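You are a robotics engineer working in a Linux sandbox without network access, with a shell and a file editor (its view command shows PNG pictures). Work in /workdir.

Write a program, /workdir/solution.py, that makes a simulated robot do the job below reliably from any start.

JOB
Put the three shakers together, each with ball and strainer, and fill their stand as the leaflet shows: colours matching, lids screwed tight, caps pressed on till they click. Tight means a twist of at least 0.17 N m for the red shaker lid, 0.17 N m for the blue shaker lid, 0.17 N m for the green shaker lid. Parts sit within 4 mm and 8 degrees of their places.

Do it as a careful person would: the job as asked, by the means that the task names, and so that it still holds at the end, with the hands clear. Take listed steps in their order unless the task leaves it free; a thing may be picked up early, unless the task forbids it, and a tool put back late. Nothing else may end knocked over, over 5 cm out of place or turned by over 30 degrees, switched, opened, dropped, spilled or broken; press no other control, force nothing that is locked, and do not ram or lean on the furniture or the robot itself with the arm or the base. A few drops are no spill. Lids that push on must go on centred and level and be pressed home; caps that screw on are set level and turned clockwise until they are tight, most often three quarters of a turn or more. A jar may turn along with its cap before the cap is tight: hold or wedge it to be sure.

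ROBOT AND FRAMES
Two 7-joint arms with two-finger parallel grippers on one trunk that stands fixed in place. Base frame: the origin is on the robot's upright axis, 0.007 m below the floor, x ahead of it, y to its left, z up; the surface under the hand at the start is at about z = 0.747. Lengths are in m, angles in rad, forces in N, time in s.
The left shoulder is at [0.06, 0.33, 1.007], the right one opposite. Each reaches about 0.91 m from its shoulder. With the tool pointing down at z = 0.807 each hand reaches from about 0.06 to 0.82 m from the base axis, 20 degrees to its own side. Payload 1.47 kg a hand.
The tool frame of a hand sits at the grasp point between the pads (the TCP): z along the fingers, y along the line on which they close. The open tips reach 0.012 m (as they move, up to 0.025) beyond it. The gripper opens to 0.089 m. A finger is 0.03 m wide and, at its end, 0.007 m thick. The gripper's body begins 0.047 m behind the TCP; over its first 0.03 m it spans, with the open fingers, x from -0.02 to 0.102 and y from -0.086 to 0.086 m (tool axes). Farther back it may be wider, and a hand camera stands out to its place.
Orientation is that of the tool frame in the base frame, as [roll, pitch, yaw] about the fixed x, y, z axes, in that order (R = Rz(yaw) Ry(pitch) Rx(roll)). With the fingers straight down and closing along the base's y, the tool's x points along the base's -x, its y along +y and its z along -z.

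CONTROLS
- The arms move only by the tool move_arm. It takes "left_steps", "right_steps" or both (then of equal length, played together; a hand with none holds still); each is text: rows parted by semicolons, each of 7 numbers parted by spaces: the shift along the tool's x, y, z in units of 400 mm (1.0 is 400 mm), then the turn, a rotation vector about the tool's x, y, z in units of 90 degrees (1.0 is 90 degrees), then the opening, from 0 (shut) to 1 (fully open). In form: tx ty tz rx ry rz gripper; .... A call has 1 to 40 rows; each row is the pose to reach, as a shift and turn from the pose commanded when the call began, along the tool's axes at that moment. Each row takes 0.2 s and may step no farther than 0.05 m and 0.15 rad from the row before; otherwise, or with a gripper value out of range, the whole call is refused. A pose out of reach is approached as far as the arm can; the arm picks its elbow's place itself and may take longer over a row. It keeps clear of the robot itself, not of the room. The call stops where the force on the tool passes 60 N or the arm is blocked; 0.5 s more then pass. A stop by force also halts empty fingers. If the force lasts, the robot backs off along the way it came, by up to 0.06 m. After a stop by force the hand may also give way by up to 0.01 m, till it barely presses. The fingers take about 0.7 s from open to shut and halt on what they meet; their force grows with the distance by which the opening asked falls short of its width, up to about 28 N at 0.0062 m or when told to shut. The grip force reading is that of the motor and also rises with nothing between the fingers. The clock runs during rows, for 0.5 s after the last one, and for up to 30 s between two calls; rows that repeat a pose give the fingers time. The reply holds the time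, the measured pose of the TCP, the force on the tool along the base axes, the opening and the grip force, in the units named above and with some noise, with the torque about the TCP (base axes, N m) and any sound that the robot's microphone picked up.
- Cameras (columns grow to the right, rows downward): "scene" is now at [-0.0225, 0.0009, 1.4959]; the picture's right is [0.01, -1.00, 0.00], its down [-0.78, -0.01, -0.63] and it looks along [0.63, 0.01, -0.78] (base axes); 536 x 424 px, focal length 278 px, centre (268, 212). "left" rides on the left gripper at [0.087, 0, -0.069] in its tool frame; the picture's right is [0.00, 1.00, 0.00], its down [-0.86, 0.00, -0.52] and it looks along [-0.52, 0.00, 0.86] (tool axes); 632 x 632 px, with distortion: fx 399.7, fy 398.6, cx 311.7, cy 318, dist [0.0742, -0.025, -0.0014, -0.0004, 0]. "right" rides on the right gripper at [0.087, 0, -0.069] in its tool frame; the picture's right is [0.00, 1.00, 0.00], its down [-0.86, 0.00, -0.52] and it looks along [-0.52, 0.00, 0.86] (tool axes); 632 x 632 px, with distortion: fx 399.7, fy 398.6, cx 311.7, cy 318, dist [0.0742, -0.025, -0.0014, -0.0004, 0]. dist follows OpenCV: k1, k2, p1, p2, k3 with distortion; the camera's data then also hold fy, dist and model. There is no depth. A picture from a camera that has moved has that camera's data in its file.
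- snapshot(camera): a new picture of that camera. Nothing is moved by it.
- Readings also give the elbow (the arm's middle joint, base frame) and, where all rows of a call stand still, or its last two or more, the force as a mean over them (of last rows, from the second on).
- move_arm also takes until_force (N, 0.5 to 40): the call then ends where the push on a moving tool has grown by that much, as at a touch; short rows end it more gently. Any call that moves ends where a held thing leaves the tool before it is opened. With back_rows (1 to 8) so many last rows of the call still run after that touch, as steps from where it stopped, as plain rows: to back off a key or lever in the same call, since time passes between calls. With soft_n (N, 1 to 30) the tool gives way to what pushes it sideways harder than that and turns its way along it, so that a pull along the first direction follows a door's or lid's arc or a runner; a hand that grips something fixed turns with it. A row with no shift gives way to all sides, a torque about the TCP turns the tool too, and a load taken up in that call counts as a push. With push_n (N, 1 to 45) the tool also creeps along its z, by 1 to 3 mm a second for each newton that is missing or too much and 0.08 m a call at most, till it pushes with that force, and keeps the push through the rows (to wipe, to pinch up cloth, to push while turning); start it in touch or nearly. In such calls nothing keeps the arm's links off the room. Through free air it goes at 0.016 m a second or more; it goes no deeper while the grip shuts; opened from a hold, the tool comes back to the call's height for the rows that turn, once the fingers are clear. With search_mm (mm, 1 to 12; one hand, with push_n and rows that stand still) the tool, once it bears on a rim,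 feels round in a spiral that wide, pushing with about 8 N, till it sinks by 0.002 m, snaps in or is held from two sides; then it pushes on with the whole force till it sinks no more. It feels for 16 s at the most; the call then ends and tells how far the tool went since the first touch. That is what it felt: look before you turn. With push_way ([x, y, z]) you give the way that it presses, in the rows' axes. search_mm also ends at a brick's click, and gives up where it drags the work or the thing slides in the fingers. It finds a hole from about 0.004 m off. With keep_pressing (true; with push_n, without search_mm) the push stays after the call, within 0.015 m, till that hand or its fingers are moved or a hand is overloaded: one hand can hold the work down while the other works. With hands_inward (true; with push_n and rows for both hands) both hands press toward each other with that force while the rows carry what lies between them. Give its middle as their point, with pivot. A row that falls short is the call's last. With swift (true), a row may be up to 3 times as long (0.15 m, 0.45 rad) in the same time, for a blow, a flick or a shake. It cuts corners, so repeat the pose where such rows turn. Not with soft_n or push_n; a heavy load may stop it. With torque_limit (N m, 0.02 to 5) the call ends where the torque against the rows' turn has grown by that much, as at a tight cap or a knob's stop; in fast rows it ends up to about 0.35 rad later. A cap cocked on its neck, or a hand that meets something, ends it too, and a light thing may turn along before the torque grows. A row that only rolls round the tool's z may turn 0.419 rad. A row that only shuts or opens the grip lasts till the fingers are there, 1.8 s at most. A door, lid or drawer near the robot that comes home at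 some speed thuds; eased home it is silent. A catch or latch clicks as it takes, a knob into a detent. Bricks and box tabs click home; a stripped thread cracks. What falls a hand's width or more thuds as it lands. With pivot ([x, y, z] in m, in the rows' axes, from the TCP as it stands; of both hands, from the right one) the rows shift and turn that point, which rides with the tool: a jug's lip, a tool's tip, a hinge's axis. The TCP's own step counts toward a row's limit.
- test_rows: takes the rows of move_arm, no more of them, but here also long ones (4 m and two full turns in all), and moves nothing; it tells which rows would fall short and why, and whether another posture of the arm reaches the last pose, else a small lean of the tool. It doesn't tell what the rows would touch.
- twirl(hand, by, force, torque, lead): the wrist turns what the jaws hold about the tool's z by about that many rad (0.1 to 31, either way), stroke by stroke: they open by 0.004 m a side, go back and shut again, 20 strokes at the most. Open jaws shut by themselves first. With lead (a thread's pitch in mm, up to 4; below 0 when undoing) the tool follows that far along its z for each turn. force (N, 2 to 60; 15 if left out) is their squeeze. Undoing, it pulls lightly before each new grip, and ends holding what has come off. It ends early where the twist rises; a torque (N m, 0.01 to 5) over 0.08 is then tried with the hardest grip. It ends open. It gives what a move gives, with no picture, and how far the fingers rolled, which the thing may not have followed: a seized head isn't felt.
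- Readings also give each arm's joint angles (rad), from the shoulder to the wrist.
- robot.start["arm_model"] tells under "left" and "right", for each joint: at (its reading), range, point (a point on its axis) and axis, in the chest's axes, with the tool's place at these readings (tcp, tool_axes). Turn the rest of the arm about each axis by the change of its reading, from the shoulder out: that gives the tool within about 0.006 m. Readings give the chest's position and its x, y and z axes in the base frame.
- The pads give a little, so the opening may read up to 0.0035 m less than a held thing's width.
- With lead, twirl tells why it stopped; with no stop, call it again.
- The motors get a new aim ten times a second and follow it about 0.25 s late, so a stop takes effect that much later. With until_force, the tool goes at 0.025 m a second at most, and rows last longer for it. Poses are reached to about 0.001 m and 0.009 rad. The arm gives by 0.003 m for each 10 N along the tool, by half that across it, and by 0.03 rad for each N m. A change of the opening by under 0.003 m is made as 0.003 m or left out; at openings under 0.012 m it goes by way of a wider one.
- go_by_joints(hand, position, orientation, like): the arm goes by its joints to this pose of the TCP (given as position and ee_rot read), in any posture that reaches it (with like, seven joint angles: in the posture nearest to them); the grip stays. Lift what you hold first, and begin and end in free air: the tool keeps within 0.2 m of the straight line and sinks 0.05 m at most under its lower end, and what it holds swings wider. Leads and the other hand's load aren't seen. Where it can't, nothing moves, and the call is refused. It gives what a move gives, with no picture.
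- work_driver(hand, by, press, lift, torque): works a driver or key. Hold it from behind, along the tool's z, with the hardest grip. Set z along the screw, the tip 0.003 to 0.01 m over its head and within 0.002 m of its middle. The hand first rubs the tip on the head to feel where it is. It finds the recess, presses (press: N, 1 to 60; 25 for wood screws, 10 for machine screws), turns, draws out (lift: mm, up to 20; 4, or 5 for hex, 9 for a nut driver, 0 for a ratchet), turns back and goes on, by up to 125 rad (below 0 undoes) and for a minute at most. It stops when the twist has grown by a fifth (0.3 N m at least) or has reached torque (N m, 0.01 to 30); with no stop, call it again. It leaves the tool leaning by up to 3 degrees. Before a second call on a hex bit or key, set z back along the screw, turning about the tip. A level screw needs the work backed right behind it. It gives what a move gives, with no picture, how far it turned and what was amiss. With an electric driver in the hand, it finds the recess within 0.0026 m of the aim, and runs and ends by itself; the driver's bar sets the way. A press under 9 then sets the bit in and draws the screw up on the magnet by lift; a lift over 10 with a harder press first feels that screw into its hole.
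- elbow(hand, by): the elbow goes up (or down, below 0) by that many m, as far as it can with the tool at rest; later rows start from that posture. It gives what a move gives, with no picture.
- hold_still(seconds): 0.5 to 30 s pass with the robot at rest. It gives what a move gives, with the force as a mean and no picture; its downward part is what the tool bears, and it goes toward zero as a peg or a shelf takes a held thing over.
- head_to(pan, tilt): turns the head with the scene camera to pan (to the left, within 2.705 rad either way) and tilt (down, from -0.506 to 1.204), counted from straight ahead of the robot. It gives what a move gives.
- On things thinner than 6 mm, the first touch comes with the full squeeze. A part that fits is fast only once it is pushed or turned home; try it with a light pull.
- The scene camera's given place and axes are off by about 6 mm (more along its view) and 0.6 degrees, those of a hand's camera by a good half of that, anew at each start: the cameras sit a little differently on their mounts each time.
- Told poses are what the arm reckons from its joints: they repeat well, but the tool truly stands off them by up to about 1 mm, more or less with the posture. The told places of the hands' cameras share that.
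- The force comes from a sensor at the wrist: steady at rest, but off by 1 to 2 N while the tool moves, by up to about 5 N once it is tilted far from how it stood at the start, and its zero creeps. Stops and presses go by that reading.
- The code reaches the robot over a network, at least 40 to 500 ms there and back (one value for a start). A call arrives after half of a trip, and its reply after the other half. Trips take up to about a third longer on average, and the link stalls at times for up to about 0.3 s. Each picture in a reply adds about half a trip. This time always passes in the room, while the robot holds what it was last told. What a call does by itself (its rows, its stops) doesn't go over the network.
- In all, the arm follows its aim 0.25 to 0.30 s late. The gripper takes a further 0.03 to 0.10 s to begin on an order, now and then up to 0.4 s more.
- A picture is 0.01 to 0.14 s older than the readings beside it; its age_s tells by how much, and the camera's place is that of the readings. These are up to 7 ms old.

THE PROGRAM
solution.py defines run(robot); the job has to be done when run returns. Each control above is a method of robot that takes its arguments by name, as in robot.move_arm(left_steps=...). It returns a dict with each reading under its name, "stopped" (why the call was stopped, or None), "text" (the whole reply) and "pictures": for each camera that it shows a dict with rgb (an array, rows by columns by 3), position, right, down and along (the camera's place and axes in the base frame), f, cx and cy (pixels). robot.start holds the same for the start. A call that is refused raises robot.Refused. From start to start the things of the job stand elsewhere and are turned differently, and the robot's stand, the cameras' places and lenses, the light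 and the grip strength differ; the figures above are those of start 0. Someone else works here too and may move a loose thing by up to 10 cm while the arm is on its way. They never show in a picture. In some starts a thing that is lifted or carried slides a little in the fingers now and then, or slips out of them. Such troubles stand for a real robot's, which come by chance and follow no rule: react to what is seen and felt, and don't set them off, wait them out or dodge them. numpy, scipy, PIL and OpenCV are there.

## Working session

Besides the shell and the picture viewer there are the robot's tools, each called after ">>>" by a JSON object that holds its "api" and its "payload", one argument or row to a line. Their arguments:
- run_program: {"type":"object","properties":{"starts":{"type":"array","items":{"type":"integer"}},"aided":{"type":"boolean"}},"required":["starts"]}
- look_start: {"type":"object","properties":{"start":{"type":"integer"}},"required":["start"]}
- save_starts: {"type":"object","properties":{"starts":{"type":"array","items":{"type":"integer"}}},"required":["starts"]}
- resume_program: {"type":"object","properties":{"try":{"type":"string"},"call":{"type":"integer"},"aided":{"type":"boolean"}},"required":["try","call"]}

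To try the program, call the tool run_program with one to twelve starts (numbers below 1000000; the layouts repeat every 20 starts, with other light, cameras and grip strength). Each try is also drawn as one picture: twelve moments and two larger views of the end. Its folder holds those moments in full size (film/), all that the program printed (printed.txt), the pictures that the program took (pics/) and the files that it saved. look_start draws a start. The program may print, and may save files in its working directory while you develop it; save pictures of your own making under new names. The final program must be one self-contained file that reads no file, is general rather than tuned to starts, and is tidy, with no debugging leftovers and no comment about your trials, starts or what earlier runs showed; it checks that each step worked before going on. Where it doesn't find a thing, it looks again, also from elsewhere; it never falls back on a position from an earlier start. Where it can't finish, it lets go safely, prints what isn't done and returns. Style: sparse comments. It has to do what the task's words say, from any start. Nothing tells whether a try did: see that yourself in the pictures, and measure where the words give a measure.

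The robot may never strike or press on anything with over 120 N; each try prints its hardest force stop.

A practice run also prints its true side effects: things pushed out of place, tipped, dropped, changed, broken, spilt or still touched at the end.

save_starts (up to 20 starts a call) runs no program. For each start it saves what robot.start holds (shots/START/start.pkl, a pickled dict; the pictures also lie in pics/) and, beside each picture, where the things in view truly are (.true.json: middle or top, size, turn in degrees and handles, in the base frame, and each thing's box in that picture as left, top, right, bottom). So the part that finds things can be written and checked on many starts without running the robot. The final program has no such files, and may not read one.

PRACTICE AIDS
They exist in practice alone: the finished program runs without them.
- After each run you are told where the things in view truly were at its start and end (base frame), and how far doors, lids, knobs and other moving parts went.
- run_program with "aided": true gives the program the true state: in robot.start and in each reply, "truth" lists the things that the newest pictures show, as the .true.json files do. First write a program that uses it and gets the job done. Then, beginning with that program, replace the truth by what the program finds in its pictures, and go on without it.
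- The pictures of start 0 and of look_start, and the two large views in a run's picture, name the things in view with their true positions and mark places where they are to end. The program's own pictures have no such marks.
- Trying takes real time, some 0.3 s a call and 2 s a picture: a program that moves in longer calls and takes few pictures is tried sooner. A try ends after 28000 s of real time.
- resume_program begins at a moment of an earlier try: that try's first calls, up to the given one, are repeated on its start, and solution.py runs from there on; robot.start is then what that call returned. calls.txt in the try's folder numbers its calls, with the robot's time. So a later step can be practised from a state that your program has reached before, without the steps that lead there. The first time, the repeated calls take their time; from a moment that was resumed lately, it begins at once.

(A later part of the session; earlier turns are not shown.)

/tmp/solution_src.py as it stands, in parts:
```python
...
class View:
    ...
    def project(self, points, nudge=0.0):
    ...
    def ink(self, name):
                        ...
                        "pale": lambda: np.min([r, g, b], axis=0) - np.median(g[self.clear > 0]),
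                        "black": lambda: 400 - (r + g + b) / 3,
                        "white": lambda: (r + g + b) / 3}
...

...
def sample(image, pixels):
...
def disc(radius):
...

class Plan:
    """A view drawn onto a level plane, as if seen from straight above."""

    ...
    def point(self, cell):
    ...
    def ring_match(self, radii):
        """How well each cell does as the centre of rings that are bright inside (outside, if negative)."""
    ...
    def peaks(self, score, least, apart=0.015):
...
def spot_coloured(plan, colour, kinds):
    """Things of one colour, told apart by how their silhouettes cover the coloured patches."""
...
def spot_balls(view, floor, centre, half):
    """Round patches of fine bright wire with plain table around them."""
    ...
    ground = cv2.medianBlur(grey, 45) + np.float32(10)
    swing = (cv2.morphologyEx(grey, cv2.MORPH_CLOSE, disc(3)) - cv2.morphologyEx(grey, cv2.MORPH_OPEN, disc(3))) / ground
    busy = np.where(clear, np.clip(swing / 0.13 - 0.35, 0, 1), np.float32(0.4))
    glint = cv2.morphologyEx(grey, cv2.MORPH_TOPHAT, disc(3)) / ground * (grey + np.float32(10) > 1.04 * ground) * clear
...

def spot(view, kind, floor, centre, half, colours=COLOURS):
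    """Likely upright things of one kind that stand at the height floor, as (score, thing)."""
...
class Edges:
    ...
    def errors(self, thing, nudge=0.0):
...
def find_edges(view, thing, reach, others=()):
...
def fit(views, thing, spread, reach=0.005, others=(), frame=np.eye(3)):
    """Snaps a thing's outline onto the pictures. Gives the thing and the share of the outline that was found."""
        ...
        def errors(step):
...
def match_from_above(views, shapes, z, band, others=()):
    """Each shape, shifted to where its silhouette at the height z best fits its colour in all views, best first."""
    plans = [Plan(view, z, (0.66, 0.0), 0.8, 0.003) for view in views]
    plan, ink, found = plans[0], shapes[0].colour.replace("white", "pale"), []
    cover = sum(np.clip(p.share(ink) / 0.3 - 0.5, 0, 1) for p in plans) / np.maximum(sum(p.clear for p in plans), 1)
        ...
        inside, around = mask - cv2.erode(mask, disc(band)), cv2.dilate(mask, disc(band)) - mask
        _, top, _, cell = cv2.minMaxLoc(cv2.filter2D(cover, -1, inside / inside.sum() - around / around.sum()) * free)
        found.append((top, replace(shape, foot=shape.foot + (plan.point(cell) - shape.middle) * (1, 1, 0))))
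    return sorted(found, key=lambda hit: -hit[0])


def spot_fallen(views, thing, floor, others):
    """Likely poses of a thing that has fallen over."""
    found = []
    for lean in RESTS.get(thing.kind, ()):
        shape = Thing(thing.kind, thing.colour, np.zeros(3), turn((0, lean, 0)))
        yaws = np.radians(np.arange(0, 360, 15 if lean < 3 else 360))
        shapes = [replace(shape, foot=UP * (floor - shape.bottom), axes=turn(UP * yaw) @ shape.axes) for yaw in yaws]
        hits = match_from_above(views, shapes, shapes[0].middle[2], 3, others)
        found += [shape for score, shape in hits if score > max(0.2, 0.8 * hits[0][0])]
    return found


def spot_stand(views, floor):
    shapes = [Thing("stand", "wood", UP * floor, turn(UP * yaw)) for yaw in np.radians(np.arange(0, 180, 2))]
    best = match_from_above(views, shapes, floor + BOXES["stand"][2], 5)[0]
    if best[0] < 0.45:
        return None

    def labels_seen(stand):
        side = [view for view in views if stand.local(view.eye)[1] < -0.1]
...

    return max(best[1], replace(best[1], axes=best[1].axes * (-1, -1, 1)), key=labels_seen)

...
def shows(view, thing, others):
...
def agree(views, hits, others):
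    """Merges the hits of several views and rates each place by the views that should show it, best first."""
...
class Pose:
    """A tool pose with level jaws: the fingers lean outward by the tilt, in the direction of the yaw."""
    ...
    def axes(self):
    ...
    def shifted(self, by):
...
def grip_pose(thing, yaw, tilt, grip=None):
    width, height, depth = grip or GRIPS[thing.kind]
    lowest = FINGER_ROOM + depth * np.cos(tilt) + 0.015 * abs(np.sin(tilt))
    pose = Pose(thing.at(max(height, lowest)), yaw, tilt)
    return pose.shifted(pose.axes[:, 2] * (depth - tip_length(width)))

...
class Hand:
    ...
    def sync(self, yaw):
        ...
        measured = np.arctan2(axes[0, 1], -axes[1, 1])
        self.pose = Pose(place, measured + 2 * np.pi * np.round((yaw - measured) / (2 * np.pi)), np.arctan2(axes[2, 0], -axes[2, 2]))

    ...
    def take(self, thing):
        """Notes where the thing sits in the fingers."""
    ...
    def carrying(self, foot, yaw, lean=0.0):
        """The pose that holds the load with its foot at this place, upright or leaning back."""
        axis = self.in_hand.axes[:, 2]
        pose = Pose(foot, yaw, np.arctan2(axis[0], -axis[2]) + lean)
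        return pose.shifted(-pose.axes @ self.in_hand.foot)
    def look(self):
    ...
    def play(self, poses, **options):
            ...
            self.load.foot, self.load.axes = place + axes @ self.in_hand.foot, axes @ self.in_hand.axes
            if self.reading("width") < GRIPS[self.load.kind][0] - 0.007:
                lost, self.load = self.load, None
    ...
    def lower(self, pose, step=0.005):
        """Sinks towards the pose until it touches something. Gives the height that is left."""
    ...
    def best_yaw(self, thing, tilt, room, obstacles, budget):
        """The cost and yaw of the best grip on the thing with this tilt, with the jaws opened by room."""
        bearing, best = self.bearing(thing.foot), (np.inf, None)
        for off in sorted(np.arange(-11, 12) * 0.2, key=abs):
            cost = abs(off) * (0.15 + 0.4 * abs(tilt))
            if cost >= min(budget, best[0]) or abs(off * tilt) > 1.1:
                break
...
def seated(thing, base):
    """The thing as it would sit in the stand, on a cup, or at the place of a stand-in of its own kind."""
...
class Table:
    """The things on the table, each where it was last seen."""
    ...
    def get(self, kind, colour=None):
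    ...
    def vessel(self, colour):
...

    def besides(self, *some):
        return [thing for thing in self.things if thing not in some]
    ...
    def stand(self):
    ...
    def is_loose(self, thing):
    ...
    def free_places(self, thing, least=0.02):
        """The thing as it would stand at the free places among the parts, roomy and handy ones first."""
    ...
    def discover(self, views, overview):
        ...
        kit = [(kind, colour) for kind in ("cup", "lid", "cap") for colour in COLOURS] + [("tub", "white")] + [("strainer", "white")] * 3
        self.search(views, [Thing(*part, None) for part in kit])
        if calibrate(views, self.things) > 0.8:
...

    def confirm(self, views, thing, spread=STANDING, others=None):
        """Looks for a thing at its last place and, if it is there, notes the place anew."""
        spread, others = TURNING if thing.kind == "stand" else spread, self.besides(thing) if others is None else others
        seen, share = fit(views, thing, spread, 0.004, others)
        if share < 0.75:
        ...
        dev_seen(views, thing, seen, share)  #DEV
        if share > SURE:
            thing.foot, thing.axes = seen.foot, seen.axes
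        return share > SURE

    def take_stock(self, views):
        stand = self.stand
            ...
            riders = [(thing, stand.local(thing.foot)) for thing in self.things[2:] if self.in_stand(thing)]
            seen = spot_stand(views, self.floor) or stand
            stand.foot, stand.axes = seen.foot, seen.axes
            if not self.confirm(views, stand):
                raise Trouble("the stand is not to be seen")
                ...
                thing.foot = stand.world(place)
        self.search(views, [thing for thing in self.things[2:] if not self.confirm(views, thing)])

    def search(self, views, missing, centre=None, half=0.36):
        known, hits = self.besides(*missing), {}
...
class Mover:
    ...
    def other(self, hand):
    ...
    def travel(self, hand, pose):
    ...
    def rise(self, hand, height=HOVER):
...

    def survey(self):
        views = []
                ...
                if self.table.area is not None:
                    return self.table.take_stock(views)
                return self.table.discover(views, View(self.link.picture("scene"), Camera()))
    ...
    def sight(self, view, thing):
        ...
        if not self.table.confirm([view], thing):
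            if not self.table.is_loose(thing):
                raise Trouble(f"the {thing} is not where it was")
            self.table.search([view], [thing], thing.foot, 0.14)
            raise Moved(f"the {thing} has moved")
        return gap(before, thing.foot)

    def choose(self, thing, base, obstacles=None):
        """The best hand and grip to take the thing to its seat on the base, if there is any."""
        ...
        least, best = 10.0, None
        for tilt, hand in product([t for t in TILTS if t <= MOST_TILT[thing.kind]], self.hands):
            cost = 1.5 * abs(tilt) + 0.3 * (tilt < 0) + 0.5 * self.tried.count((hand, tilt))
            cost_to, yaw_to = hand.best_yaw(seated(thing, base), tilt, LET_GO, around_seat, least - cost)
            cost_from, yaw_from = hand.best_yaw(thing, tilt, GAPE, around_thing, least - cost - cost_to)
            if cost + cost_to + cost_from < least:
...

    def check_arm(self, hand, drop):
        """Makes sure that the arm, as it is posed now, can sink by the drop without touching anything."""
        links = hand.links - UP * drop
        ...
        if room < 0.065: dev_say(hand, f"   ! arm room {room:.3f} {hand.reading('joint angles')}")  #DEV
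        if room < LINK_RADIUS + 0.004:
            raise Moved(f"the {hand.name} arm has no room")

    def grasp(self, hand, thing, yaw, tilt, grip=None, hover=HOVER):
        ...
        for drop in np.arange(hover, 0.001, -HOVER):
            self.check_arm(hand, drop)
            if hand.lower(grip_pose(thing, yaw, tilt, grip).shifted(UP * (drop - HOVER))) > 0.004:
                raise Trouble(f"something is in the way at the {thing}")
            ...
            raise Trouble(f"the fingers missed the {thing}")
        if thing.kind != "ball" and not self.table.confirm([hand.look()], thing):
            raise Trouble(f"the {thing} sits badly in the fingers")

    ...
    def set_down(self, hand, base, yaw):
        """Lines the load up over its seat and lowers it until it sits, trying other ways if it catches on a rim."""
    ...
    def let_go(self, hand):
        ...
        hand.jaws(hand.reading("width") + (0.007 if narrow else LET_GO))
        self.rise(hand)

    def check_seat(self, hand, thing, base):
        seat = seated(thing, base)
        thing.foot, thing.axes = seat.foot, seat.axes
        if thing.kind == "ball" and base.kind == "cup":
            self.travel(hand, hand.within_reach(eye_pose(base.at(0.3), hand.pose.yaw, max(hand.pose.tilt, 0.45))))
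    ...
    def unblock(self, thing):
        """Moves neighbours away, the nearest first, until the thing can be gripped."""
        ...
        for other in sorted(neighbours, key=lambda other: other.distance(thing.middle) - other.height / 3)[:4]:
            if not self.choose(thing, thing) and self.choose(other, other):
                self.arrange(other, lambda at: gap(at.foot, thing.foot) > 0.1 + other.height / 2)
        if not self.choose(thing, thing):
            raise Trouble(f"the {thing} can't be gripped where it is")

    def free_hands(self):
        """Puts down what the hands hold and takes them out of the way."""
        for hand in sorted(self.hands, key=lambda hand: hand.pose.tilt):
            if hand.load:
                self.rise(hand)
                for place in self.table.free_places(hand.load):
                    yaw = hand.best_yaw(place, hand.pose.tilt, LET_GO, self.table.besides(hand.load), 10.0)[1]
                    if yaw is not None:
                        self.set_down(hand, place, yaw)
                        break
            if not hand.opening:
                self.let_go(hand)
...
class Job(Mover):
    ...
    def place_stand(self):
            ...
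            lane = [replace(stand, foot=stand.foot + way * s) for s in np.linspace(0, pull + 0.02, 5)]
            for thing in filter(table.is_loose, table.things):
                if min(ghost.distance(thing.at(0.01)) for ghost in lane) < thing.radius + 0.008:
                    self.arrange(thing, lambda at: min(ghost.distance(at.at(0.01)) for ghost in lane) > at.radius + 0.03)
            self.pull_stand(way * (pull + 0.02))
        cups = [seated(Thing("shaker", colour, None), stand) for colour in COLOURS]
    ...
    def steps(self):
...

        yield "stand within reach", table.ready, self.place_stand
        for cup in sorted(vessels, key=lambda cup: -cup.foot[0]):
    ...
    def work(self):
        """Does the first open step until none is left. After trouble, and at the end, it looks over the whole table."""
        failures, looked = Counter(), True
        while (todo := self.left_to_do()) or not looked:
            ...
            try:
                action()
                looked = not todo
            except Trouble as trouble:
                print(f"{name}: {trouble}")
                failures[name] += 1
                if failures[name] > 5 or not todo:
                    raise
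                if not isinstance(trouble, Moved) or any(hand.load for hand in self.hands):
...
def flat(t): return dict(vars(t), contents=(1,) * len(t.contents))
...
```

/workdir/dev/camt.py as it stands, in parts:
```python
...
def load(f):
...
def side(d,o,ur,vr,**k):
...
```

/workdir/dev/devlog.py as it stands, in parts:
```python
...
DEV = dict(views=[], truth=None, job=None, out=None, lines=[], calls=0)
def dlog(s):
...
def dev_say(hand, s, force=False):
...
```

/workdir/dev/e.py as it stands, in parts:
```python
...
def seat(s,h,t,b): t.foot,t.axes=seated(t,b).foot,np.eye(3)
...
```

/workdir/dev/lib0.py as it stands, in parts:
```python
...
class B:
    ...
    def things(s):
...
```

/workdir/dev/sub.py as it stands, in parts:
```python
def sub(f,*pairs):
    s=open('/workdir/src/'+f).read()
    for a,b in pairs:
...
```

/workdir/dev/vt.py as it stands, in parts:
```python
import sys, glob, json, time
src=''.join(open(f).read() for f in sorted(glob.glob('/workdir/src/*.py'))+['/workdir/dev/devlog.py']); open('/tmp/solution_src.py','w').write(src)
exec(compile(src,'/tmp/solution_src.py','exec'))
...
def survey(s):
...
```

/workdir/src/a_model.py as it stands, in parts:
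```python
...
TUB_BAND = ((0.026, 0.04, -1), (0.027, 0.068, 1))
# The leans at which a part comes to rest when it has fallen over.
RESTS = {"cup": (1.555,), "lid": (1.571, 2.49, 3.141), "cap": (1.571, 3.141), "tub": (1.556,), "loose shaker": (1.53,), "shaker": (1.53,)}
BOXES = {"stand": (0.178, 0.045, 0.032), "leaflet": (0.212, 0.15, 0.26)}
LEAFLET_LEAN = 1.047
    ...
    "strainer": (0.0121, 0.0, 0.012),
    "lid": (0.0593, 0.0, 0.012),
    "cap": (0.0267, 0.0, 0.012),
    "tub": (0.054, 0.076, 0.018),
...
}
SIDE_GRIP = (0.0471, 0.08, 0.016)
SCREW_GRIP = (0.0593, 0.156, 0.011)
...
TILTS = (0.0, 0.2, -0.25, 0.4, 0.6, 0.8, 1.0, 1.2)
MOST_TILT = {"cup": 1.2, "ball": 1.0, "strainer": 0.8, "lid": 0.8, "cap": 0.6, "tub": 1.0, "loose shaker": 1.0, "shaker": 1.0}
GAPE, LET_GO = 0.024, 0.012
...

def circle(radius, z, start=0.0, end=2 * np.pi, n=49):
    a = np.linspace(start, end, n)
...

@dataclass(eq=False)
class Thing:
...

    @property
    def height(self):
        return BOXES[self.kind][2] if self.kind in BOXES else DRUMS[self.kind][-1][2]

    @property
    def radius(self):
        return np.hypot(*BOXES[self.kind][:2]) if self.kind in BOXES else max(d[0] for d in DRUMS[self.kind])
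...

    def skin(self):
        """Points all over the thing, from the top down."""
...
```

View /workdir/dev/m.png

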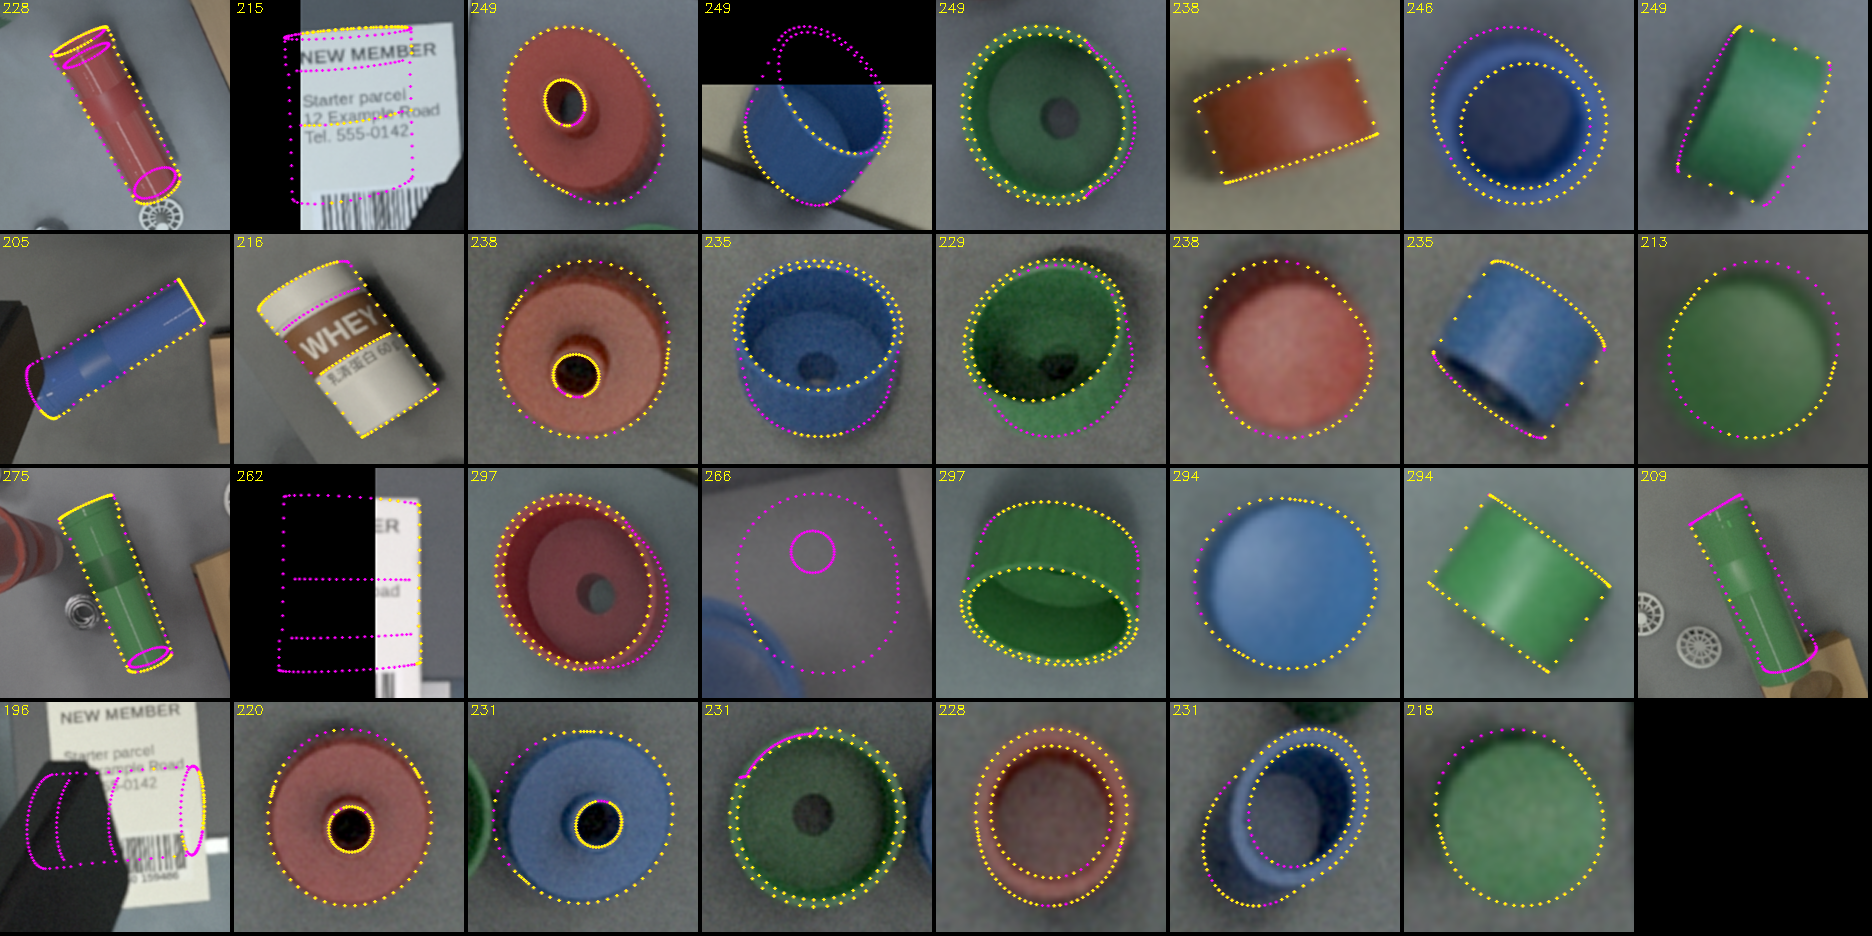

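```bash
cd /workdir/dev && cat > e3.py <<'E'
from sub import *
sub(A,('''# The leans at which a part comes to rest when it has fallen over.
RESTS = {"cup": (1.555,), "lid": (1.571, 2.49, 3.141), "cap": (1.571, 3.141), "tub": (1.556,), "loose shaker": (1.53,), "shaker": (1.53,)}
''','''# The leans at which a part comes to rest after a fall.
RESTS = {"cup": (1.56,), "lid": (0, 1.57, 2.49, 3.14), "cap": (0, 1.57, 3.14), "tub": (1.56,), "loose shaker": (1.53,), "shaker": (1.53,)}
'''),('"lid": (0.0593, 0.0, 0.012)','"lid": (0.0593, 0.017, 0.012)'),('"cap": (0.0267, 0.0, 0.012)','"cap": (0.0267, 0.014, 0.012)'),
('''SURE =''','''TUMBLING = (0.01, 0.01, 0.002, 0.03, 0.03, 0.3)
SURE ='''),
('''    @property
    def middle(self):''','''    @property
    def fallen(self):
        return self.lean > 0.4

    @property
    def middle(self):'''),
('''    def skin(self):''','''    def put(self, like):
        self.foot, self.axes = like.foot, like.axes

    def skin(self):'''))
sub(B,('''        _, top, _, cell = cv2.minMaxLoc(cv2.filter2D(cover, -1, inside / inside.sum() - around / around.sum()) * free)
        found.append((top, replace(shape, foot=shape.foot + (plan.point(cell) - shape.middle) * (1, 1, 0))))
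''','''        score = cv2.filter2D(cover, -1, inside / inside.sum() - around / around.sum()) * free
        found += [(s, replace(shape, foot=shape.foot + (p - shape.middle) * (1, 1, 0))) for s, p in plan.peaks(score, 0.2, 0.06)]
'''),('''    """Each shape, shifted to where its silhouette at the height z best fits its colour in all views, best first."""''',
'''    """The shapes, shifted to where their silhouettes at the height z fit their colour in all views, best first."""'''),
('''    best = match_from_above(views, shapes, floor + BOXES["stand"][2], 5)[0]
    if best[0] < 0.45:
        return None
''','''    hits = [stand for score, stand in match_from_above(views, shapes, floor + BOXES["stand"][2], 5) if score > 0.45]
'''),('''    return max(best[1], replace(best[1], axes=best[1].axes * (-1, -1, 1)), key=labels_seen)''',
'''    return max(hits[0], hits[0].moved(HALF_TURN), key=labels_seen) if hits else None'''))
sub(A,('''SURE =''','''HALF_TURN = np.array([0, 0, 0, 0, 0, np.pi])
SURE ='''))
between(B,'def spot_fallen(','def spot_stand(','''def spot_fallen(views, thing, floor, others):
    """Likely poses of a thing that has fallen onto the table."""
    for lean in RESTS[thing.kind]:
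        shape = replace(thing, foot=np.zeros(3), axes=turn((0, lean, 0)))
        yaws = np.radians(np.arange(0, 360, 15 if 0 < lean < 3 else 360))
        shapes = [replace(shape, foot=UP * (floor - shape.bottom), axes=turn(UP * yaw) @ shape.axes) for yaw in yaws]
        hits = match_from_above(views, shapes, shapes[0].middle[2], 3, others)
        yield from (shape for score, shape in hits[:2 * len(yaws)] if score > 0.4 * hits[0][0])


def weigh(views, thing, spread, others=()):
    """Fits the thing to the nearest views. Gives how much more of its outline shows than would by chance, and the thing."""
    views = sorted(views, key=lambda view: np.linalg.norm(view.eye - thing.middle) - shows(view, thing, ()))[:6]
    thing, share = fit(views, thing, spread, 0.008, others)
    found = [find_edges(view, thing, 0, others) for view in views]
    return (share > 0.5) * sum((np.abs(edges.errors(thing)) < 0.8).sum() - 0.35 * edges.looked for edges in found), thing


''')
sub(D,('''        spread, others = TURNING if thing.kind == "stand" else spread, self.besides(thing) if others is None else others
''','''        spread = TURNING if thing.kind == "stand" or thing.fallen else spread
        others = self.besides(thing) if others is None else others
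'''),('''            thing.foot, thing.axes = seen.foot, seen.axes
''','''            thing.put(seen)
'''),('''            seen = spot_stand(views, self.floor) or stand
            stand.foot, stand.axes = seen.foot, seen.axes
''','''            stand.put(spot_stand(views, self.floor) or stand)
'''),('def take_stock(self, views):','def take_stock(self, views, doubtful=()):'),
('if not self.confirm(views, thing)])','if thing in doubtful or not self.confirm(views, thing)])'),
('self.search(views, [Thing(*part, None) for part in kit])','self.search(views, [Thing(*part, None) for part in kit], roughly=True)'),
('''    def besides(''','''    def unpack(self, vessel):
        self.things.append(seated(vessel.contents[-1], vessel))
        vessel.contents = vessel.contents[:-1]
        vessel.kind = "shaker" if vessel.kind == "capped shaker" else "cup"

    def besides('''))
between(D,'    def search(',None,'''    def search(self, views, missing, roughly=False):
        """Finds things anywhere on the table or the stand, whichever way they lie."""
        known = self.besides(*missing)

        @cache
        def hits(kind, level):
            return [hit for view in views for hit in spot(view, kind, level)]

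        for thing in missing:
            family = "cup" if thing.kind in ("lid", "cap") else thing.kind
            on_stand = [] if roughly else [hit for hit in hits(family, self.floor + self.stand.height) if self.stand.distance(hit[1].foot) < 0.002]
            rated = agree(views, [hit for hit in hits(family, self.floor) + on_stand if str(hit[1]) == str(thing)], known)
            rated = [(score - 0.3, seen) for score, seen in rated[:2] if score > 0.3]
            if thing.kind in RESTS and not roughly:
                poses = [replace(thing, foot=seen.foot, axes=seen.axes) for _, seen in rated]
                rated = [weigh(views, pose, TUMBLING, known) for pose in (*poses, *spot_fallen(views, thing, self.floor, known))]
            score, seen = max(rated, key=lambda hit: hit[0], default=(0, None))
            dev_found(thing, rated, roughly)  #DEV
            if score <= 0:
                raise Trouble(f"the {thing} is not to be seen")
            level = seen.bottom if seen.bottom > self.floor + 0.005 else self.floor
            thing.put(seen if seen.fallen else Thing(thing.kind, thing.colour, np.array([*seen.middle[:2], level])))
            known.append(thing)
            if thing not in self.things:
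                self.things.append(thing)
''')
between(B,'def spot(','@dataclass','''def spot(view, kind, floor):
    """Likely upright things of one kind that stand at the height floor, as (score, thing)."""
    if kind == "ball":
        return spot_balls(view, floor, view.eye, 0.36)
    if kind in ("strainer", "tub"):
        z, radii, least = (0.003, (0.0225, -0.0195, 0.0135, -0.011), 0.3) if kind == "strainer" else (0.084, (0.027,), 0.42)
        plan = Plan(view, floor + z, view.eye, 0.36)
        return [(s, Thing(kind, "white", p - UP * z)) for s, p in plan.peaks(plan.ring_match(radii), least)]
    plan = Plan(view, floor, view.eye, 0.46, 0.0015)
    kinds = ("cap", "lid", kind)
    return [hit for colour in COLOURS for hit in spot_coloured(plan, colour, kinds)]


''')
sub(C,('''    lowest = FINGER_ROOM + depth * np.cos(tilt) + 0.015 * abs(np.sin(tilt))
    pose = Pose(thing.at(max(height, lowest)), yaw, tilt)
    return pose.shifted(pose.axes[:, 2] * (depth - tip_length(width)))''','''    lowest = thing.bottom + FINGER_ROOM / (1 + thing.fallen) + depth * np.cos(tilt) + 0.015 * abs(np.sin(tilt))
    pose = Pose(thing.at(height), yaw, tilt)
    return pose.shifted(pose.axes[:, 2] * (depth - tip_length(width)) + UP * max(0, lowest - pose.place[2]))'''),
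('''        pose = Pose(foot, yaw, np.arctan2(axis[0], -axis[2]) + lean)''','''        pose = Pose(foot, yaw, MID_TILT + wrap(np.arctan2(axis[0], -axis[2]) - MID_TILT) + lean)'''),
('''measured + 2 * np.pi * np.round((yaw - measured) / (2 * np.pi))''','yaw + wrap(measured - yaw)'),
('''        for off in sorted(np.arange(-11, 12) * 0.2, key=abs):
            cost = abs(off) * (0.15 + 0.4 * abs(tilt))
            if cost >= min(budget, best[0]) or abs(off * tilt) > 1.1:''','''        offs = sorted(np.arange(-11, 12) * 0.2, key=abs)
        if thing.fallen and thing.lean < 3:
            offs = [wrap(np.arctan2(thing.axes[1, 2], thing.axes[0, 2]) + np.pi * (tilt > MID_TILT) - bearing)]
        for off in offs:
            cost = abs(off) * (0.15 + 0.4 * abs(tilt))
            if cost >= min(budget, best[0]) or abs(off) * max(abs(tilt), 0.45) > 1.1:'''))
sub(A,('''def circle(''','''def wrap(angle):
    return (angle + np.pi) % (2 * np.pi) - np.pi


def circle('''),('''MOST_TILT =''','''MID_TILT = 0.35
MOST_TILT ='''))
sub(E,('def survey(self):','def survey(self, *doubtful):'),('self.table.take_stock(views)','self.table.take_stock(views, doubtful)'),
('''            if not self.table.is_loose(thing):
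                raise Trouble(f"the {thing} is not where it was")
            self.table.search([view], [thing], thing.foot, 0.14)
            raise Moved(f"the {thing} has moved")
''','''            raise Trouble(f"the {thing} is not where it was")
'''),
('''        for tilt, hand in product([t for t in TILTS if t <= MOST_TILT[thing.kind]], self.hands):
            cost = 1.5 * abs(tilt) + 0.3 * (tilt < 0) + 0.5 * self.tried.count((hand, tilt))
            cost_to, yaw_to = hand.best_yaw(seated(thing, base), tilt, LET_GO, around_seat, least - cost)
''','''        for tilt, hand in product([t for t in TILTS if t <= (1.0 if thing.fallen else MOST_TILT[thing.kind])], self.hands):
            cost = 0.5 * self.tried.count((hand, tilt))
            if thing.fallen:
                cost_to, yaw_to = 2 - 3 * abs(tilt - MID_TILT) + 0.5 * (tilt > MID_TILT), None
            else:
                cost += 1.5 * abs(tilt) + 0.3 * (tilt < 0)
                cost_to, yaw_to = hand.best_yaw(seated(thing, base), tilt, LET_GO, around_seat, least - cost)
'''),
('''    def check_arm(self, hand, drop):
        """Makes sure that the arm, as it is posed now, can sink by the drop without touching anything."""''','''    def can_sink(self, hand, drop):
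        """Whether the arm, as it is posed now, can sink by the drop without touching anything."""'''),
('''        if room < LINK_RADIUS + 0.004:
            raise Moved(f"the {hand.name} arm has no room")
''','''        return room > LINK_RADIUS + 0.004
'''),
('''            self.check_arm(hand, drop)
''','''            if not self.can_sink(hand, drop):
                raise Moved(f"the {hand.name} arm has no room")
'''),
('''                thing.foot, thing.axes = seen.foot, seen.axes
''','''                thing.put(seen)
'''),('''        thing.foot, thing.axes = seat.foot, seat.axes
''','''        thing.put(seat)
'''),
('''            if not self.choose(thing, thing) and self.choose(other, other):
''','''            if not self.choose(thing, thing) and self.choose(other, other):
                if other.fallen:
                    self.stand_up(other)
                    raise Moved(f"the {other} lay in the way")
'''),
('''            if hand.load:
                self.rise(hand)
                for place in self.table.free_places(hand.load):
                    yaw = hand.best_yaw(place, hand.pose.tilt, LET_GO, self.table.besides(hand.load), 10.0)[1]
                    if yaw is not None:
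                        self.set_down(hand, place, yaw)
                        break
''','''            if hand.load:
                with suppress(Trouble):
                    self.put_aside(hand)
'''),
('''    def free_hands(self):''','''    def put_aside(self, hand):
        """Puts the load on a free place: on its foot if the hand can tilt nearly far enough, else on its side."""
        thing, upright = hand.load, hand.carrying(UP, 0).tilt
        span = 0.7 + 4 * GRIPS[thing.kind][1]
        lean = np.clip(upright, MID_TILT - span, MID_TILT + span) - upright
        lean = np.sign(lean) * np.pi / 2 if 0.7 < abs(lean) < np.pi / 2 else lean
        below = replace(thing, foot=np.zeros(3), axes=turn((0, lean, 0))).bottom
        self.rise(hand, 2 * HOVER)
        for budget, place in product((0.3, 10.0), self.table.free_places(thing)[::2]):
            yaw = hand.best_yaw(place, upright + lean, GAPE, self.table.besides(thing), budget)[1]
            if yaw is not None:
                pose = hand.carrying(place.foot - UP * below, yaw, lean)
                self.travel(hand, pose.shifted(UP * HOVER))
                if self.can_sink(hand, HOVER):
                    above = hand.lower(pose.shifted(-UP * 0.006), 0.002)  #DEV
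                    dev_say(hand, f"   aside {place.foot[:2]} y{yaw:.1f} t{pose.tilt:.2f} lean {lean:.2f} above {above * 1000 - 6:.1f}")  #DEV
                    return self.let_go(hand)  #DEV
                    hand.lower(pose.shifted(-UP * 0.006), 0.002)
                    return self.let_go(hand)
        raise Trouble(f"there is no room to put the {thing} down")

    def stand_up(self, thing):
        """Turns a fallen thing towards upright, as far as one grip allows."""
        while thing.kind == "cup" and thing.contents:
            self.table.unpack(thing)
        self.unblock(thing)
        choice = self.choose(thing, thing)
        hand = choice.hand
        dev_say(hand, f"stand up {thing} {thing.middle.round(3)} lean {thing.lean:.2f} {hand.name} t{choice.tilt} y{choice.yaw_from:.1f}")  #DEV
        self.tried.append((hand, choice.tilt))
        self.grasp(hand, thing, choice.yaw_from, choice.tilt)
        if thing.kind == "cap" and thing.lean < 2 and choice.tilt < MID_TILT:
            view, twin = hand.look(), thing.moved(HALF_TURN)
            dev_say(hand, f"   twin {weigh([view], twin, TURNING)[0]:.0f} {weigh([view], thing, TURNING)[0]:.0f}")  #DEV
            if weigh([view], twin, TURNING)[0] > weigh([view], thing, TURNING)[0]:
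                thing.put(twin)
                return self.let_go(hand)
        hand.take(thing)
        self.put_aside(hand)
        self.tried.clear()
        self.survey(thing)

    def free_hands(self):'''),
('''        self.rise(hand)
        if not cap.fast:
''','''        self.rise(hand)
        if not cap.fast and above < -0.002:
            self.table.unpack(shaker)
            raise Trouble(f"the {cap} is not on its spout")
        if not cap.fast:
'''),
('''        yield "stand within reach"''','''        for thing in filter(table.is_loose, table.things):
            if thing.fallen:
                yield f"{thing} upright", False, partial(self.stand_up, thing)
        yield "stand within reach"'''),
('''        failures, looked = Counter(), True''','''        attempts, looked = Counter(), True'''),
('''            try:
                action()
''','''            attempts[name] += 1
            if attempts[name] > 8:
                raise Trouble(f"the step '{name}' keeps failing")
            try:
                action()
'''),
('''                failures[name] += 1
                if failures[name] > 5 or not todo:
''','''                if not todo:
'''))
open('devlog.py','a').write('''def dev_found(thing, rated, roughly):
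    if roughly or not DEV['job'] or DEV['job'].table.area is None: return
    rated = sorted(rated, key=lambda h: -h[0]); b = rated[0][1] if rated else None
    alt = [r for r in rated if r[1].axes[:, 2] @ b.axes[:, 2] < .9 or gap(r[1].foot, b.foot) > .05][:1]
    dlog('   #%d found %s ' % (DEV['calls'], thing) + ' | '.join('%.2f %s l%.2f y%.1f' % (s, t.middle.round(3), t.lean, np.arctan2(t.axes[1, 2], t.axes[0, 2])) for s, t in rated[:1] + alt))
''')
E
python3 e3.py; cat > t23.py <<'E'
from vt import *
import types
for s in map(int,sys.argv[1:]):
    R=runviews(f'026_start{s}'); V=[R[k] for k in sorted(R.meta)[-18:]]; T=Table(); T.floor=V[0].meta['floor']; T.things=V[0].things; T.area=R.area
    DEV['job']=types.SimpleNamespace(table=T); DEV['lines'].clear(); t0=time.time()
    lost=[t for t in T.things[2:] if not T.confirm(V,t)]; print(s,'confirmed',[str(t) for t in T.things[2:] if t not in lost and t.kind in RESTS])
    lost+=[t for t in T.things if t.kind in ('cap','lid') and t not in lost]
    T.things=T.besides(*lost)
    for t in lost:
        try: T.search(V,[t])
        except Trouble as e: print(e)
    print('\n'.join(l[12:] for l in DEV['lines'] if 'found' in l),'%.0fs'%(time.time()-t0))
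E
export OMP_NUM_THREADS=1; python3 t23.py 80 81 > /tmp/a & sleep 2; python3 t23.py 82 83 > /tmp/b; wait; cat /tmp/a /tmp/b
```

```text
80 confirmed ['blue cup', 'green cup', 'red lid']
the tub is not to be seen
red cup 137.65 [0.538 0.168 0.772] l1.54 y1.7 | 107.80 [0.538 0.169 0.771] l1.63 y-1.5
blue lid 211.30 [ 0.598 -0.421  0.77 ] l2.47 y1.2 | -0.00 [ 0.597 -0.425  0.782] l0.21 y1.3
green lid 273.85 [ 0.666 -0.281  0.768] l3.12 y2.8 | 85.25 [ 0.666 -0.281  0.784] l0.05 y-3.1
red cap 64.85 [ 0.876 -0.657  0.761] l1.64 y-2.8 | 49.20 [ 0.876 -0.656  0.762] l1.56 y0.3
blue cap 259.00 [ 0.584 -0.141  0.757] l3.14 y1.9 | 156.00 [ 0.584 -0.141  0.758] l0.03 y-1.5
green cap 117.95 [ 0.541 -0.373  0.761] l1.63 y0.0 | 79.85 [ 0.542 -0.373  0.762] l1.53 y3.1
tub -0.00 [0.515 0.687 0.772] l1.57 y-1.6 | -0.00 [0.501 0.696 0.773] l1.55 y-3.1
strainer 0.30 [ 0.417 -0.04   0.758] l0.00 y0.0 | 0.26 [0.726 0.301 0.758] l0.00 y0.0
strainer 0.26 [0.726 0.301 0.758] l0.00 y0.0
red lid 202.00 [ 0.72  -0.337  0.768] l0.02 y-0.6 | -0.00 [ 0.724 -0.343  0.762] l1.66 y-1.0 96s
81 confirmed ['red cup', 'green cup', 'red lid', 'red cap', 'blue cap']
blue cup 101.40 [0.704 0.468 0.772] l1.55 y2.1 | 38.65 [0.704 0.468 0.773] l1.60 y-1.0
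blue lid 262.65 [ 0.491 -0.083  0.769] l2.49 y-1.3 | -0.00 [ 0.491 -0.08   0.781] l0.18 y-1.3
green lid 275.85 [ 0.686 -0.096  0.769] l2.49 y-2.7 | -0.00 [ 0.689 -0.095  0.781] l0.16 y-2.4
green cap 140.00 [0.555 0.135 0.755] l0.01 y-3.0 | 50.00 [0.555 0.135 0.756] l3.11 y-3.0
tub 167.55 [0.447 0.309 0.774] l1.54 y1.8 | 49.40 [0.447 0.311 0.774] l1.51 y-1.4
strainer 0.35 [0.574 0.277 0.757] l0.00 y0.0
ball 0.26 [0.451 0.209 0.764] l0.00 y0.0
red lid 221.85 [ 0.596 -0.174  0.768] l0.01 y0.6 | -0.00 [0.886 0.493 0.768] l0.00 y0.0
red cap 161.00 [ 0.486 -0.215  0.756] l0.02 y-0.2 | 79.00 [ 0.486 -0.215  0.757] l3.11 y-3.0
blue cap 135.80 [ 0.527 -0.007  0.761] l1.59 y1.3 | 97.60 [ 0.527 -0.007  0.76 ] l1.58 y-1.9 97s
82 confirmed ['red cup', 'blue cup']
the red cap is not to be seen
the strainer is not to be seen
green cup 111.95 [0.584 0.264 0.772] l1.55 y1.6 | 59.20 [0.584 0.265 0.772] l1.61 y-1.6
red lid 264.50 [ 0.706 -0.302  0.77 ] l3.13 y-2.9 | 105.90 [ 0.707 -0.302  0.786] l0.06 y2.7
blue lid 211.00 [0.551 0.028 0.772] l0.07 y2.1 | -0.00 [0.936 0.135 0.77 ] l0.00 y0.0
green lid 271.10 [ 0.614 -0.202  0.771] l2.49 y-1.3 | -0.00 [ 0.612 -0.197  0.783] l0.09 y-3.0
red cap 
blue cap 178.00 [ 0.568 -0.077  0.757] l0.03 y-3.0 | 98.00 [ 0.568 -0.077  0.758] l3.12 y0.2
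green cap 127.25 [ 0.504 -0.077  0.763] l1.59 y1.3 | 97.75 [ 0.504 -0.076  0.763] l1.61 y-1.9
tub 6.85 [0.574 0.732 0.776] l1.56 y-3.1 | -0.00 [0.576 0.694 0.776] l1.56 y-0.1
strainer 0.31 [0.439 0.034 0.759] l0.00 y0.0 | 0.23 [0.726 0.297 0.759] l0.00 y0.0
strainer 0.23 [0.726 0.297 0.759] l0.00 y0.0
strainer  95s
83 confirmed ['red cup', 'blue cup', 'red lid', 'blue lid', 'green cap']
the strainer is not to be seen
green cup 79.95 [0.651 0.207 0.773] l1.73 y1.6 | 0.00 [0.651 0.209 0.771] l1.43 y-1.5
green lid 289.80 [ 0.571 -0.277  0.755] l3.13 y2.9 | 122.50 [ 0.571 -0.277  0.772] l0.03 y0.0
red cap 244.00 [ 0.486 -0.029  0.745] l3.13 y-1.0 | 155.00 [ 0.486 -0.029  0.746] l0.01 y1.6
blue cap 288.95 [ 0.507 -0.441  0.744] l3.09 y-1.9 | 149.05 [ 0.507 -0.441  0.745] l0.00 y-3.0
tub 199.00 [0.471 0.094 0.762] l1.55 y0.8 | -0.00 [0.468 0.589 0.762] l1.50 y1.6
strainer 0.32 [ 0.543 -0.061  0.745] l0.00 y0.0
strainer 
ball 0.10 [0.588 0.172 0.752] l0.00 y0.0 | 0.09 [0.43  0.133 0.752] l0.00 y0.0
red lid 145.65 [ 0.692 -0.409  0.756] l0.01 y-2.1 | -0.00 [0.276 0.704 0.756] l0.00 y-2.6
blue lid 234.60 [ 0.509 -0.299  0.755] l0.00 y-0.3 | -0.00 [ 0.513 -0.306  0.755] l1.59 y-1.1
green cap 101.85 [ 0.509 -0.476  0.744] l0.04 y0.7 | 62.75 [ 0.509 -0.476  0.744] l3.10 y-2.6 104s
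```

```bash
cd /workdir/dev && grep -h stock ../runs/02[346]*/log.txt ../runs/019*/log.txt | grep -v 'ball\|q0.0' | awk '{print $3,$4,$NF}' | sort | uniq -c | awk '{printf "%s; ",$0}' | tr -s ' '; cat > t24.py <<'E'
from vt import *
R=runviews('026_start83'); V=[R[k] for k in sorted(R.meta)[-18:]]; fl=V[0].meta['floor']
r=agree(V,[h for v in V for h in spot(v,'strainer',fl)],[]); print([(round(s,2),t.foot.round(3)) for s,t in r[:4]])
t=Thing('strainer','white',np.array([.578,.2,fl])); p=t.middle
near=sorted([v for v in V if sample(v.clear,v.project(p)[None]).min()>.99],key=lambda v:np.linalg.norm(v.eye-p))[:4]
t.outline=lambda e:[(circle(.0001,0,n=3),'white')]
ims=[crope(v,t,280,2.6) for v in near]
R=runviews('026_start81'); v=R[101]; ims.append(crope(v,fit([v],v.fits[0][1],STANDING)[0],280))
grid(ims,5)
E
python3 t24.py
```

```text
 1 blue cap q0.21; 2 blue cap q0.24; 2 blue cap q0.49; 1 blue cup q0.72; 2 blue cup q0.73; 2 blue cup q0.80; 2 blue cup q0.81; 1 blue cup q0.83; 1 blue cup q0.86; 2 blue cup q0.87; 1 blue cup q0.89; 2 green cap q0.21; 1 green cap q0.25; 2 green capped q0.59; 1 green cup q0.70; 1 green cup q0.78; 1 green cup q0.79; 1 green cup q0.80; 2 green cup q0.81; 2 green cup q0.85; 1 green cup q0.87; 1 green cup q0.88; 2 green cup q0.89; 1 green cup q0.91; 1 red cup q0.62; 1 red cup q0.76; 1 red cup q0.79; 2 red cup q0.80; 1 red cup q0.84; 1 red cup q0.85; 1 red cup q0.89; 1 red cup q0.90; 1 red cup q0.92; 1 red lid q0.13; 2 red lid q0.14; 1 strainer d(-1.1 q0.39; 1 strainer d(-4.5 q0.34; 1 strainer d(-5.0 q0.37; 1 strainer d(0.3 q0.12; 1 strainer d(1.7 q0.52; 1 strainer d(1.8 q0.14; 1 strainer d(3.5 q0.51; 1 tub d(-4.7 q0.66; 1 tub d(0.1 q0.55; 1 tub d(10.3 q0.98; [(0.62, array([ 0.543, -0.061,  0.735])), (0.61, array([0.547, 0.222, 0.735])), (np.float64(0.05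), array([0.59 , 0.167, 0.735]))]
```

View /workdir/dev/m.png

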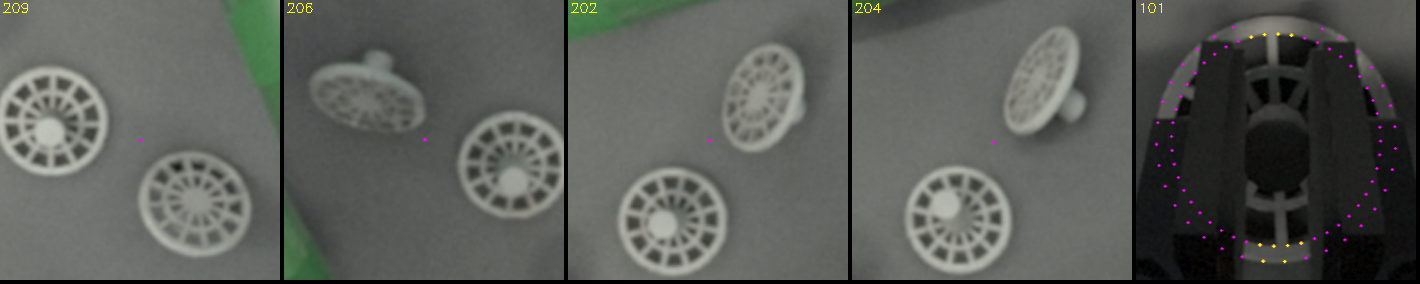

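```bash
cd /workdir/dev && cat > e4.py <<'E'
from sub import *
import re
sub(A,('''RESTS = {"cup": (1.56,), "lid": (0, 1.57, 2.49, 3.14), "cap": (0, 1.57, 3.14), "tub": (1.56,), "loose shaker": (1.53,), "shaker": (1.53,)}''',
'''RESTS = {"cup": (1.56,), "strainer": (0, 2.31), "lid": (0, 1.57, 2.49, 3.14), "cap": (0, 1.57, 3.14), "tub": (1.56,),
         "loose shaker": (1.53,), "shaker": (1.53,)}'''),
('''SIDE_GRIP =''','''RIM_GRIP = (0.045, 0.0015, 0.008)
SIDE_GRIP ='''),
('''    @property
    def middle(self):''','''    @property
    def grip(self):
        return RIM_GRIP if self.kind == "strainer" and self.fallen else GRIPS[self.kind]

    @property
    def middle(self):'''))
for f in (C,E):
    s=open('../src/'+f).read(); open('../src/'+f,'w').write(s.replace('GRIPS[thing.kind]','thing.grip').replace('GRIPS[self.load.kind]','self.load.grip'))
sub(B,('''                        "black":''','''                        "mesh": lambda: 2 * ripple((r + g + b) / 3, 4),
                        "black":'''),
('''shapes[0].colour.replace("white", "pale")''','''{"tub": "pale", "strainer": "mesh"}.get(shapes[0].kind, shapes[0].colour)'''),
('''class Plan:''','''def ripple(grey, radius):
    """How much the brightness swings within fine patterns."""
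    return cv2.morphologyEx(grey, cv2.MORPH_CLOSE, disc(radius)) - cv2.morphologyEx(grey, cv2.MORPH_OPEN, disc(radius))


class Plan:'''),
('''    swing = (cv2.morphologyEx(grey, cv2.MORPH_CLOSE, disc(3)) - cv2.morphologyEx(grey, cv2.MORPH_OPEN, disc(3))) / ground
''',''),('np.clip(swing / 0.13','np.clip(ripple(grey, 3) / ground / 0.13'),
('''        yield from (shape for score, shape in hits[:2 * len(yaws)] if score > 0.4 * hits[0][0])
''','''        hits.sort(key=lambda hit: gap(hit[1].foot, thing.foot) - hit[0])
        yield from (shape for _, shape in hits[:len(yaws) + 2])
'''),
('''    return (share > 0.5) * sum((np.abs(edges.errors(thing)) < 0.8).sum() - 0.35 * edges.looked for edges in found), thing''',
'''    return (share > 0.5) * sum((np.abs(edges.errors(thing)) < 0.8).sum() - 0.35 * edges.looked for edges in found) - 15, thing'''))
sub(D,('''        self.search(views, [thing for thing in self.things[2:] if thing in doubtful or not self.confirm(views, thing)])
''','''        loose = list(filter(self.is_loose, self.things))
        doubtful = [thing for thing in loose if thing in doubtful or thing.bottom > self.floor + 0.004]
        self.search(views, [thing for thing in self.things[2:] if thing in doubtful
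                            or not self.confirm(views, thing, least=0.6 if thing in loose and thing.kind in RESTS else SURE)])
'''),('spread=STANDING, others=None):','spread=STANDING, others=None, least=SURE):'),('''        if share > SURE:
            thing.put(seen)
        return share > SURE''','''        if share > least:
            thing.put(seen)
        return share > least'''),
('''            if score <= 0:
                raise Trouble(f"the {thing} is not to be seen")
            level = seen.bottom if seen.bottom > self.floor + 0.005 else self.floor
            thing.put(seen if seen.fallen else Thing(thing.kind, thing.colour, np.array([*seen.middle[:2], level])))
            known.append(thing)
            if thing not in self.things:
                self.things.append(thing)
''','''            if score > 0:
                level = seen.bottom if seen.bottom > self.floor + 0.005 else self.floor
                thing.put(seen if seen.fallen else Thing(thing.kind, thing.colour, np.array([*seen.middle[:2], level])))
                known.append(thing)
        self.things += [thing for thing in known if thing not in self.things]
        for thing in missing:
            if thing not in known:
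                raise Trouble(f"the {thing} is not to be seen")
'''))
sub(E,('''        if thing.kind != "ball" and not self.table.confirm([hand.look()], thing):
            raise''','''        # The shut fingers hide most of a ball or a strainer.
        if thing.kind != "ball" and not self.table.confirm([hand.look()], thing) and thing.kind != "strainer":
            raise'''),
('''        lean = np.sign(lean) * np.pi / 2 if 0.7 < abs(lean) < np.pi / 2 else lean
''','''        if 0.7 < abs(lean) < np.pi / 2 and thing.kind != "strainer":
            lean = np.sign(lean) * np.pi / 2
'''))
E
python3 e4.py; cat > t23.py <<'E'
from vt import *
import types
for s in map(int,sys.argv[1:]):
    R=runviews(f'026_start{s}'); V=[R[k] for k in sorted(R.meta)[-18:]]; T=Table(); T.floor=V[0].meta['floor']; T.things=V[0].things; T.area=R.area
    DEV['job']=types.SimpleNamespace(table=T); DEV['lines'].clear(); t0=time.time()
    for _ in range(2):
        try: T.take_stock(V); break
        except Trouble as e: print(e)
    print(s,'\n'.join(l[12:] for l in DEV['lines'] if 'found' in l and ('tub' in l or 'strainer' in l or 'ball' in l)),'%.0fs'%(time.time()-t0))
    print([(str(t),round(float(t.lean),1)) for t in T.things[2:] if t.fallen]); pickle.dump(([flat(t) for t in T.things],T.floor,T.area,{h:vars(c) for h,c in R.cams.items()}),open(f'fall{s}.pkl','wb'))
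E
export OMP_NUM_THREADS=1; python3 t23.py 80 81 > /tmp/a & sleep 2; python3 t23.py 82 83 > /tmp/b; wait; cat /tmp/a /tmp/b
```

```text
the tub is not to be seen
the tub is not to be seen
80 tub -15.00 [ 0.47  -0.284  0.772] l1.64 y-1.5 | -15.00 [ 0.469 -0.284  0.773] l1.54 y1.6
strainer 268.95 [0.726 0.301 0.759] l0.05 y0.2 | 260.70 [ 0.416 -0.039  0.758] l0.05 y3.0
strainer 260.70 [ 0.416 -0.039  0.758] l0.05 y3.0 | 13.30 [0.734 0.305 0.74 ] l2.33 y0.4
tub -15.00 [ 0.47  -0.284  0.772] l1.64 y-1.5 | -15.00 [ 0.469 -0.284  0.773] l1.54 y1.6 70s
[('red cup', 1.5), ('blue lid', 2.5), ('green lid', 3.1), ('red cap', 1.6), ('blue cap', 3.1), ('green cap', 1.6)]
81 tub 152.55 [0.447 0.309 0.774] l1.54 y1.8 | 34.40 [0.447 0.311 0.774] l1.51 y-1.4
strainer 218.60 [0.573 0.276 0.759] l0.03 y3.1 | 10.40 [0.573 0.281 0.748] l2.30 y1.6
ball 0.26 [0.451 0.209 0.764] l0.00 y0.0 64s
[('blue cup', 1.5), ('blue lid', 2.5), ('green lid', 2.5), ('blue cap', 1.6), ('tub', 1.5)]
the red cap is not to be seen
the red cap is not to be seen
82 tub -8.15 [0.574 0.732 0.776] l1.56 y-3.1 | -15.00 [0.107 0.345 0.775] l1.54 y2.2
strainer 234.70 [0.439 0.034 0.761] l0.04 y-2.3 | 230.30 [0.726 0.297 0.761] l0.05 y0.1
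strainer 230.30 [0.726 0.297 0.761] l0.05 y0.1 | 208.70 [ 0.578 -0.001  0.761] l0.04 y0.4
strainer 208.70 [ 0.578 -0.001  0.761] l0.04 y0.4 | 17.90 [ 0.584 -0.005  0.741] l2.49 y-0.5
tub -8.15 [0.574 0.732 0.776] l1.56 y-3.1 | -15.00 [0.107 0.345 0.775] l1.54 y2.2 89s
[('green cup', 1.5), ('red lid', 3.1), ('green lid', 2.5), ('green cap', 1.6)]
83 tub 184.00 [0.471 0.094 0.762] l1.55 y0.8 | -15.00 [0.472 0.094 0.762] l1.50 y-2.3
strainer 337.90 [0.586 0.167 0.746] l2.37 y-2.2 | 316.60 [ 0.543 -0.062  0.746] l0.05 y-0.5
strainer 316.60 [ 0.543 -0.062  0.746] l0.05 y-0.5 | 30.40 [ 0.545 -0.058  0.735] l2.57 y1.0
ball 0.09 [0.43  0.133 0.752] l0.00 y0.0 50s
[('green cup', 1.7), ('green lid', 3.1), ('red cap', 3.1), ('blue cap', 3.1), ('tub', 1.5), ('strainer', 2.4)]
```

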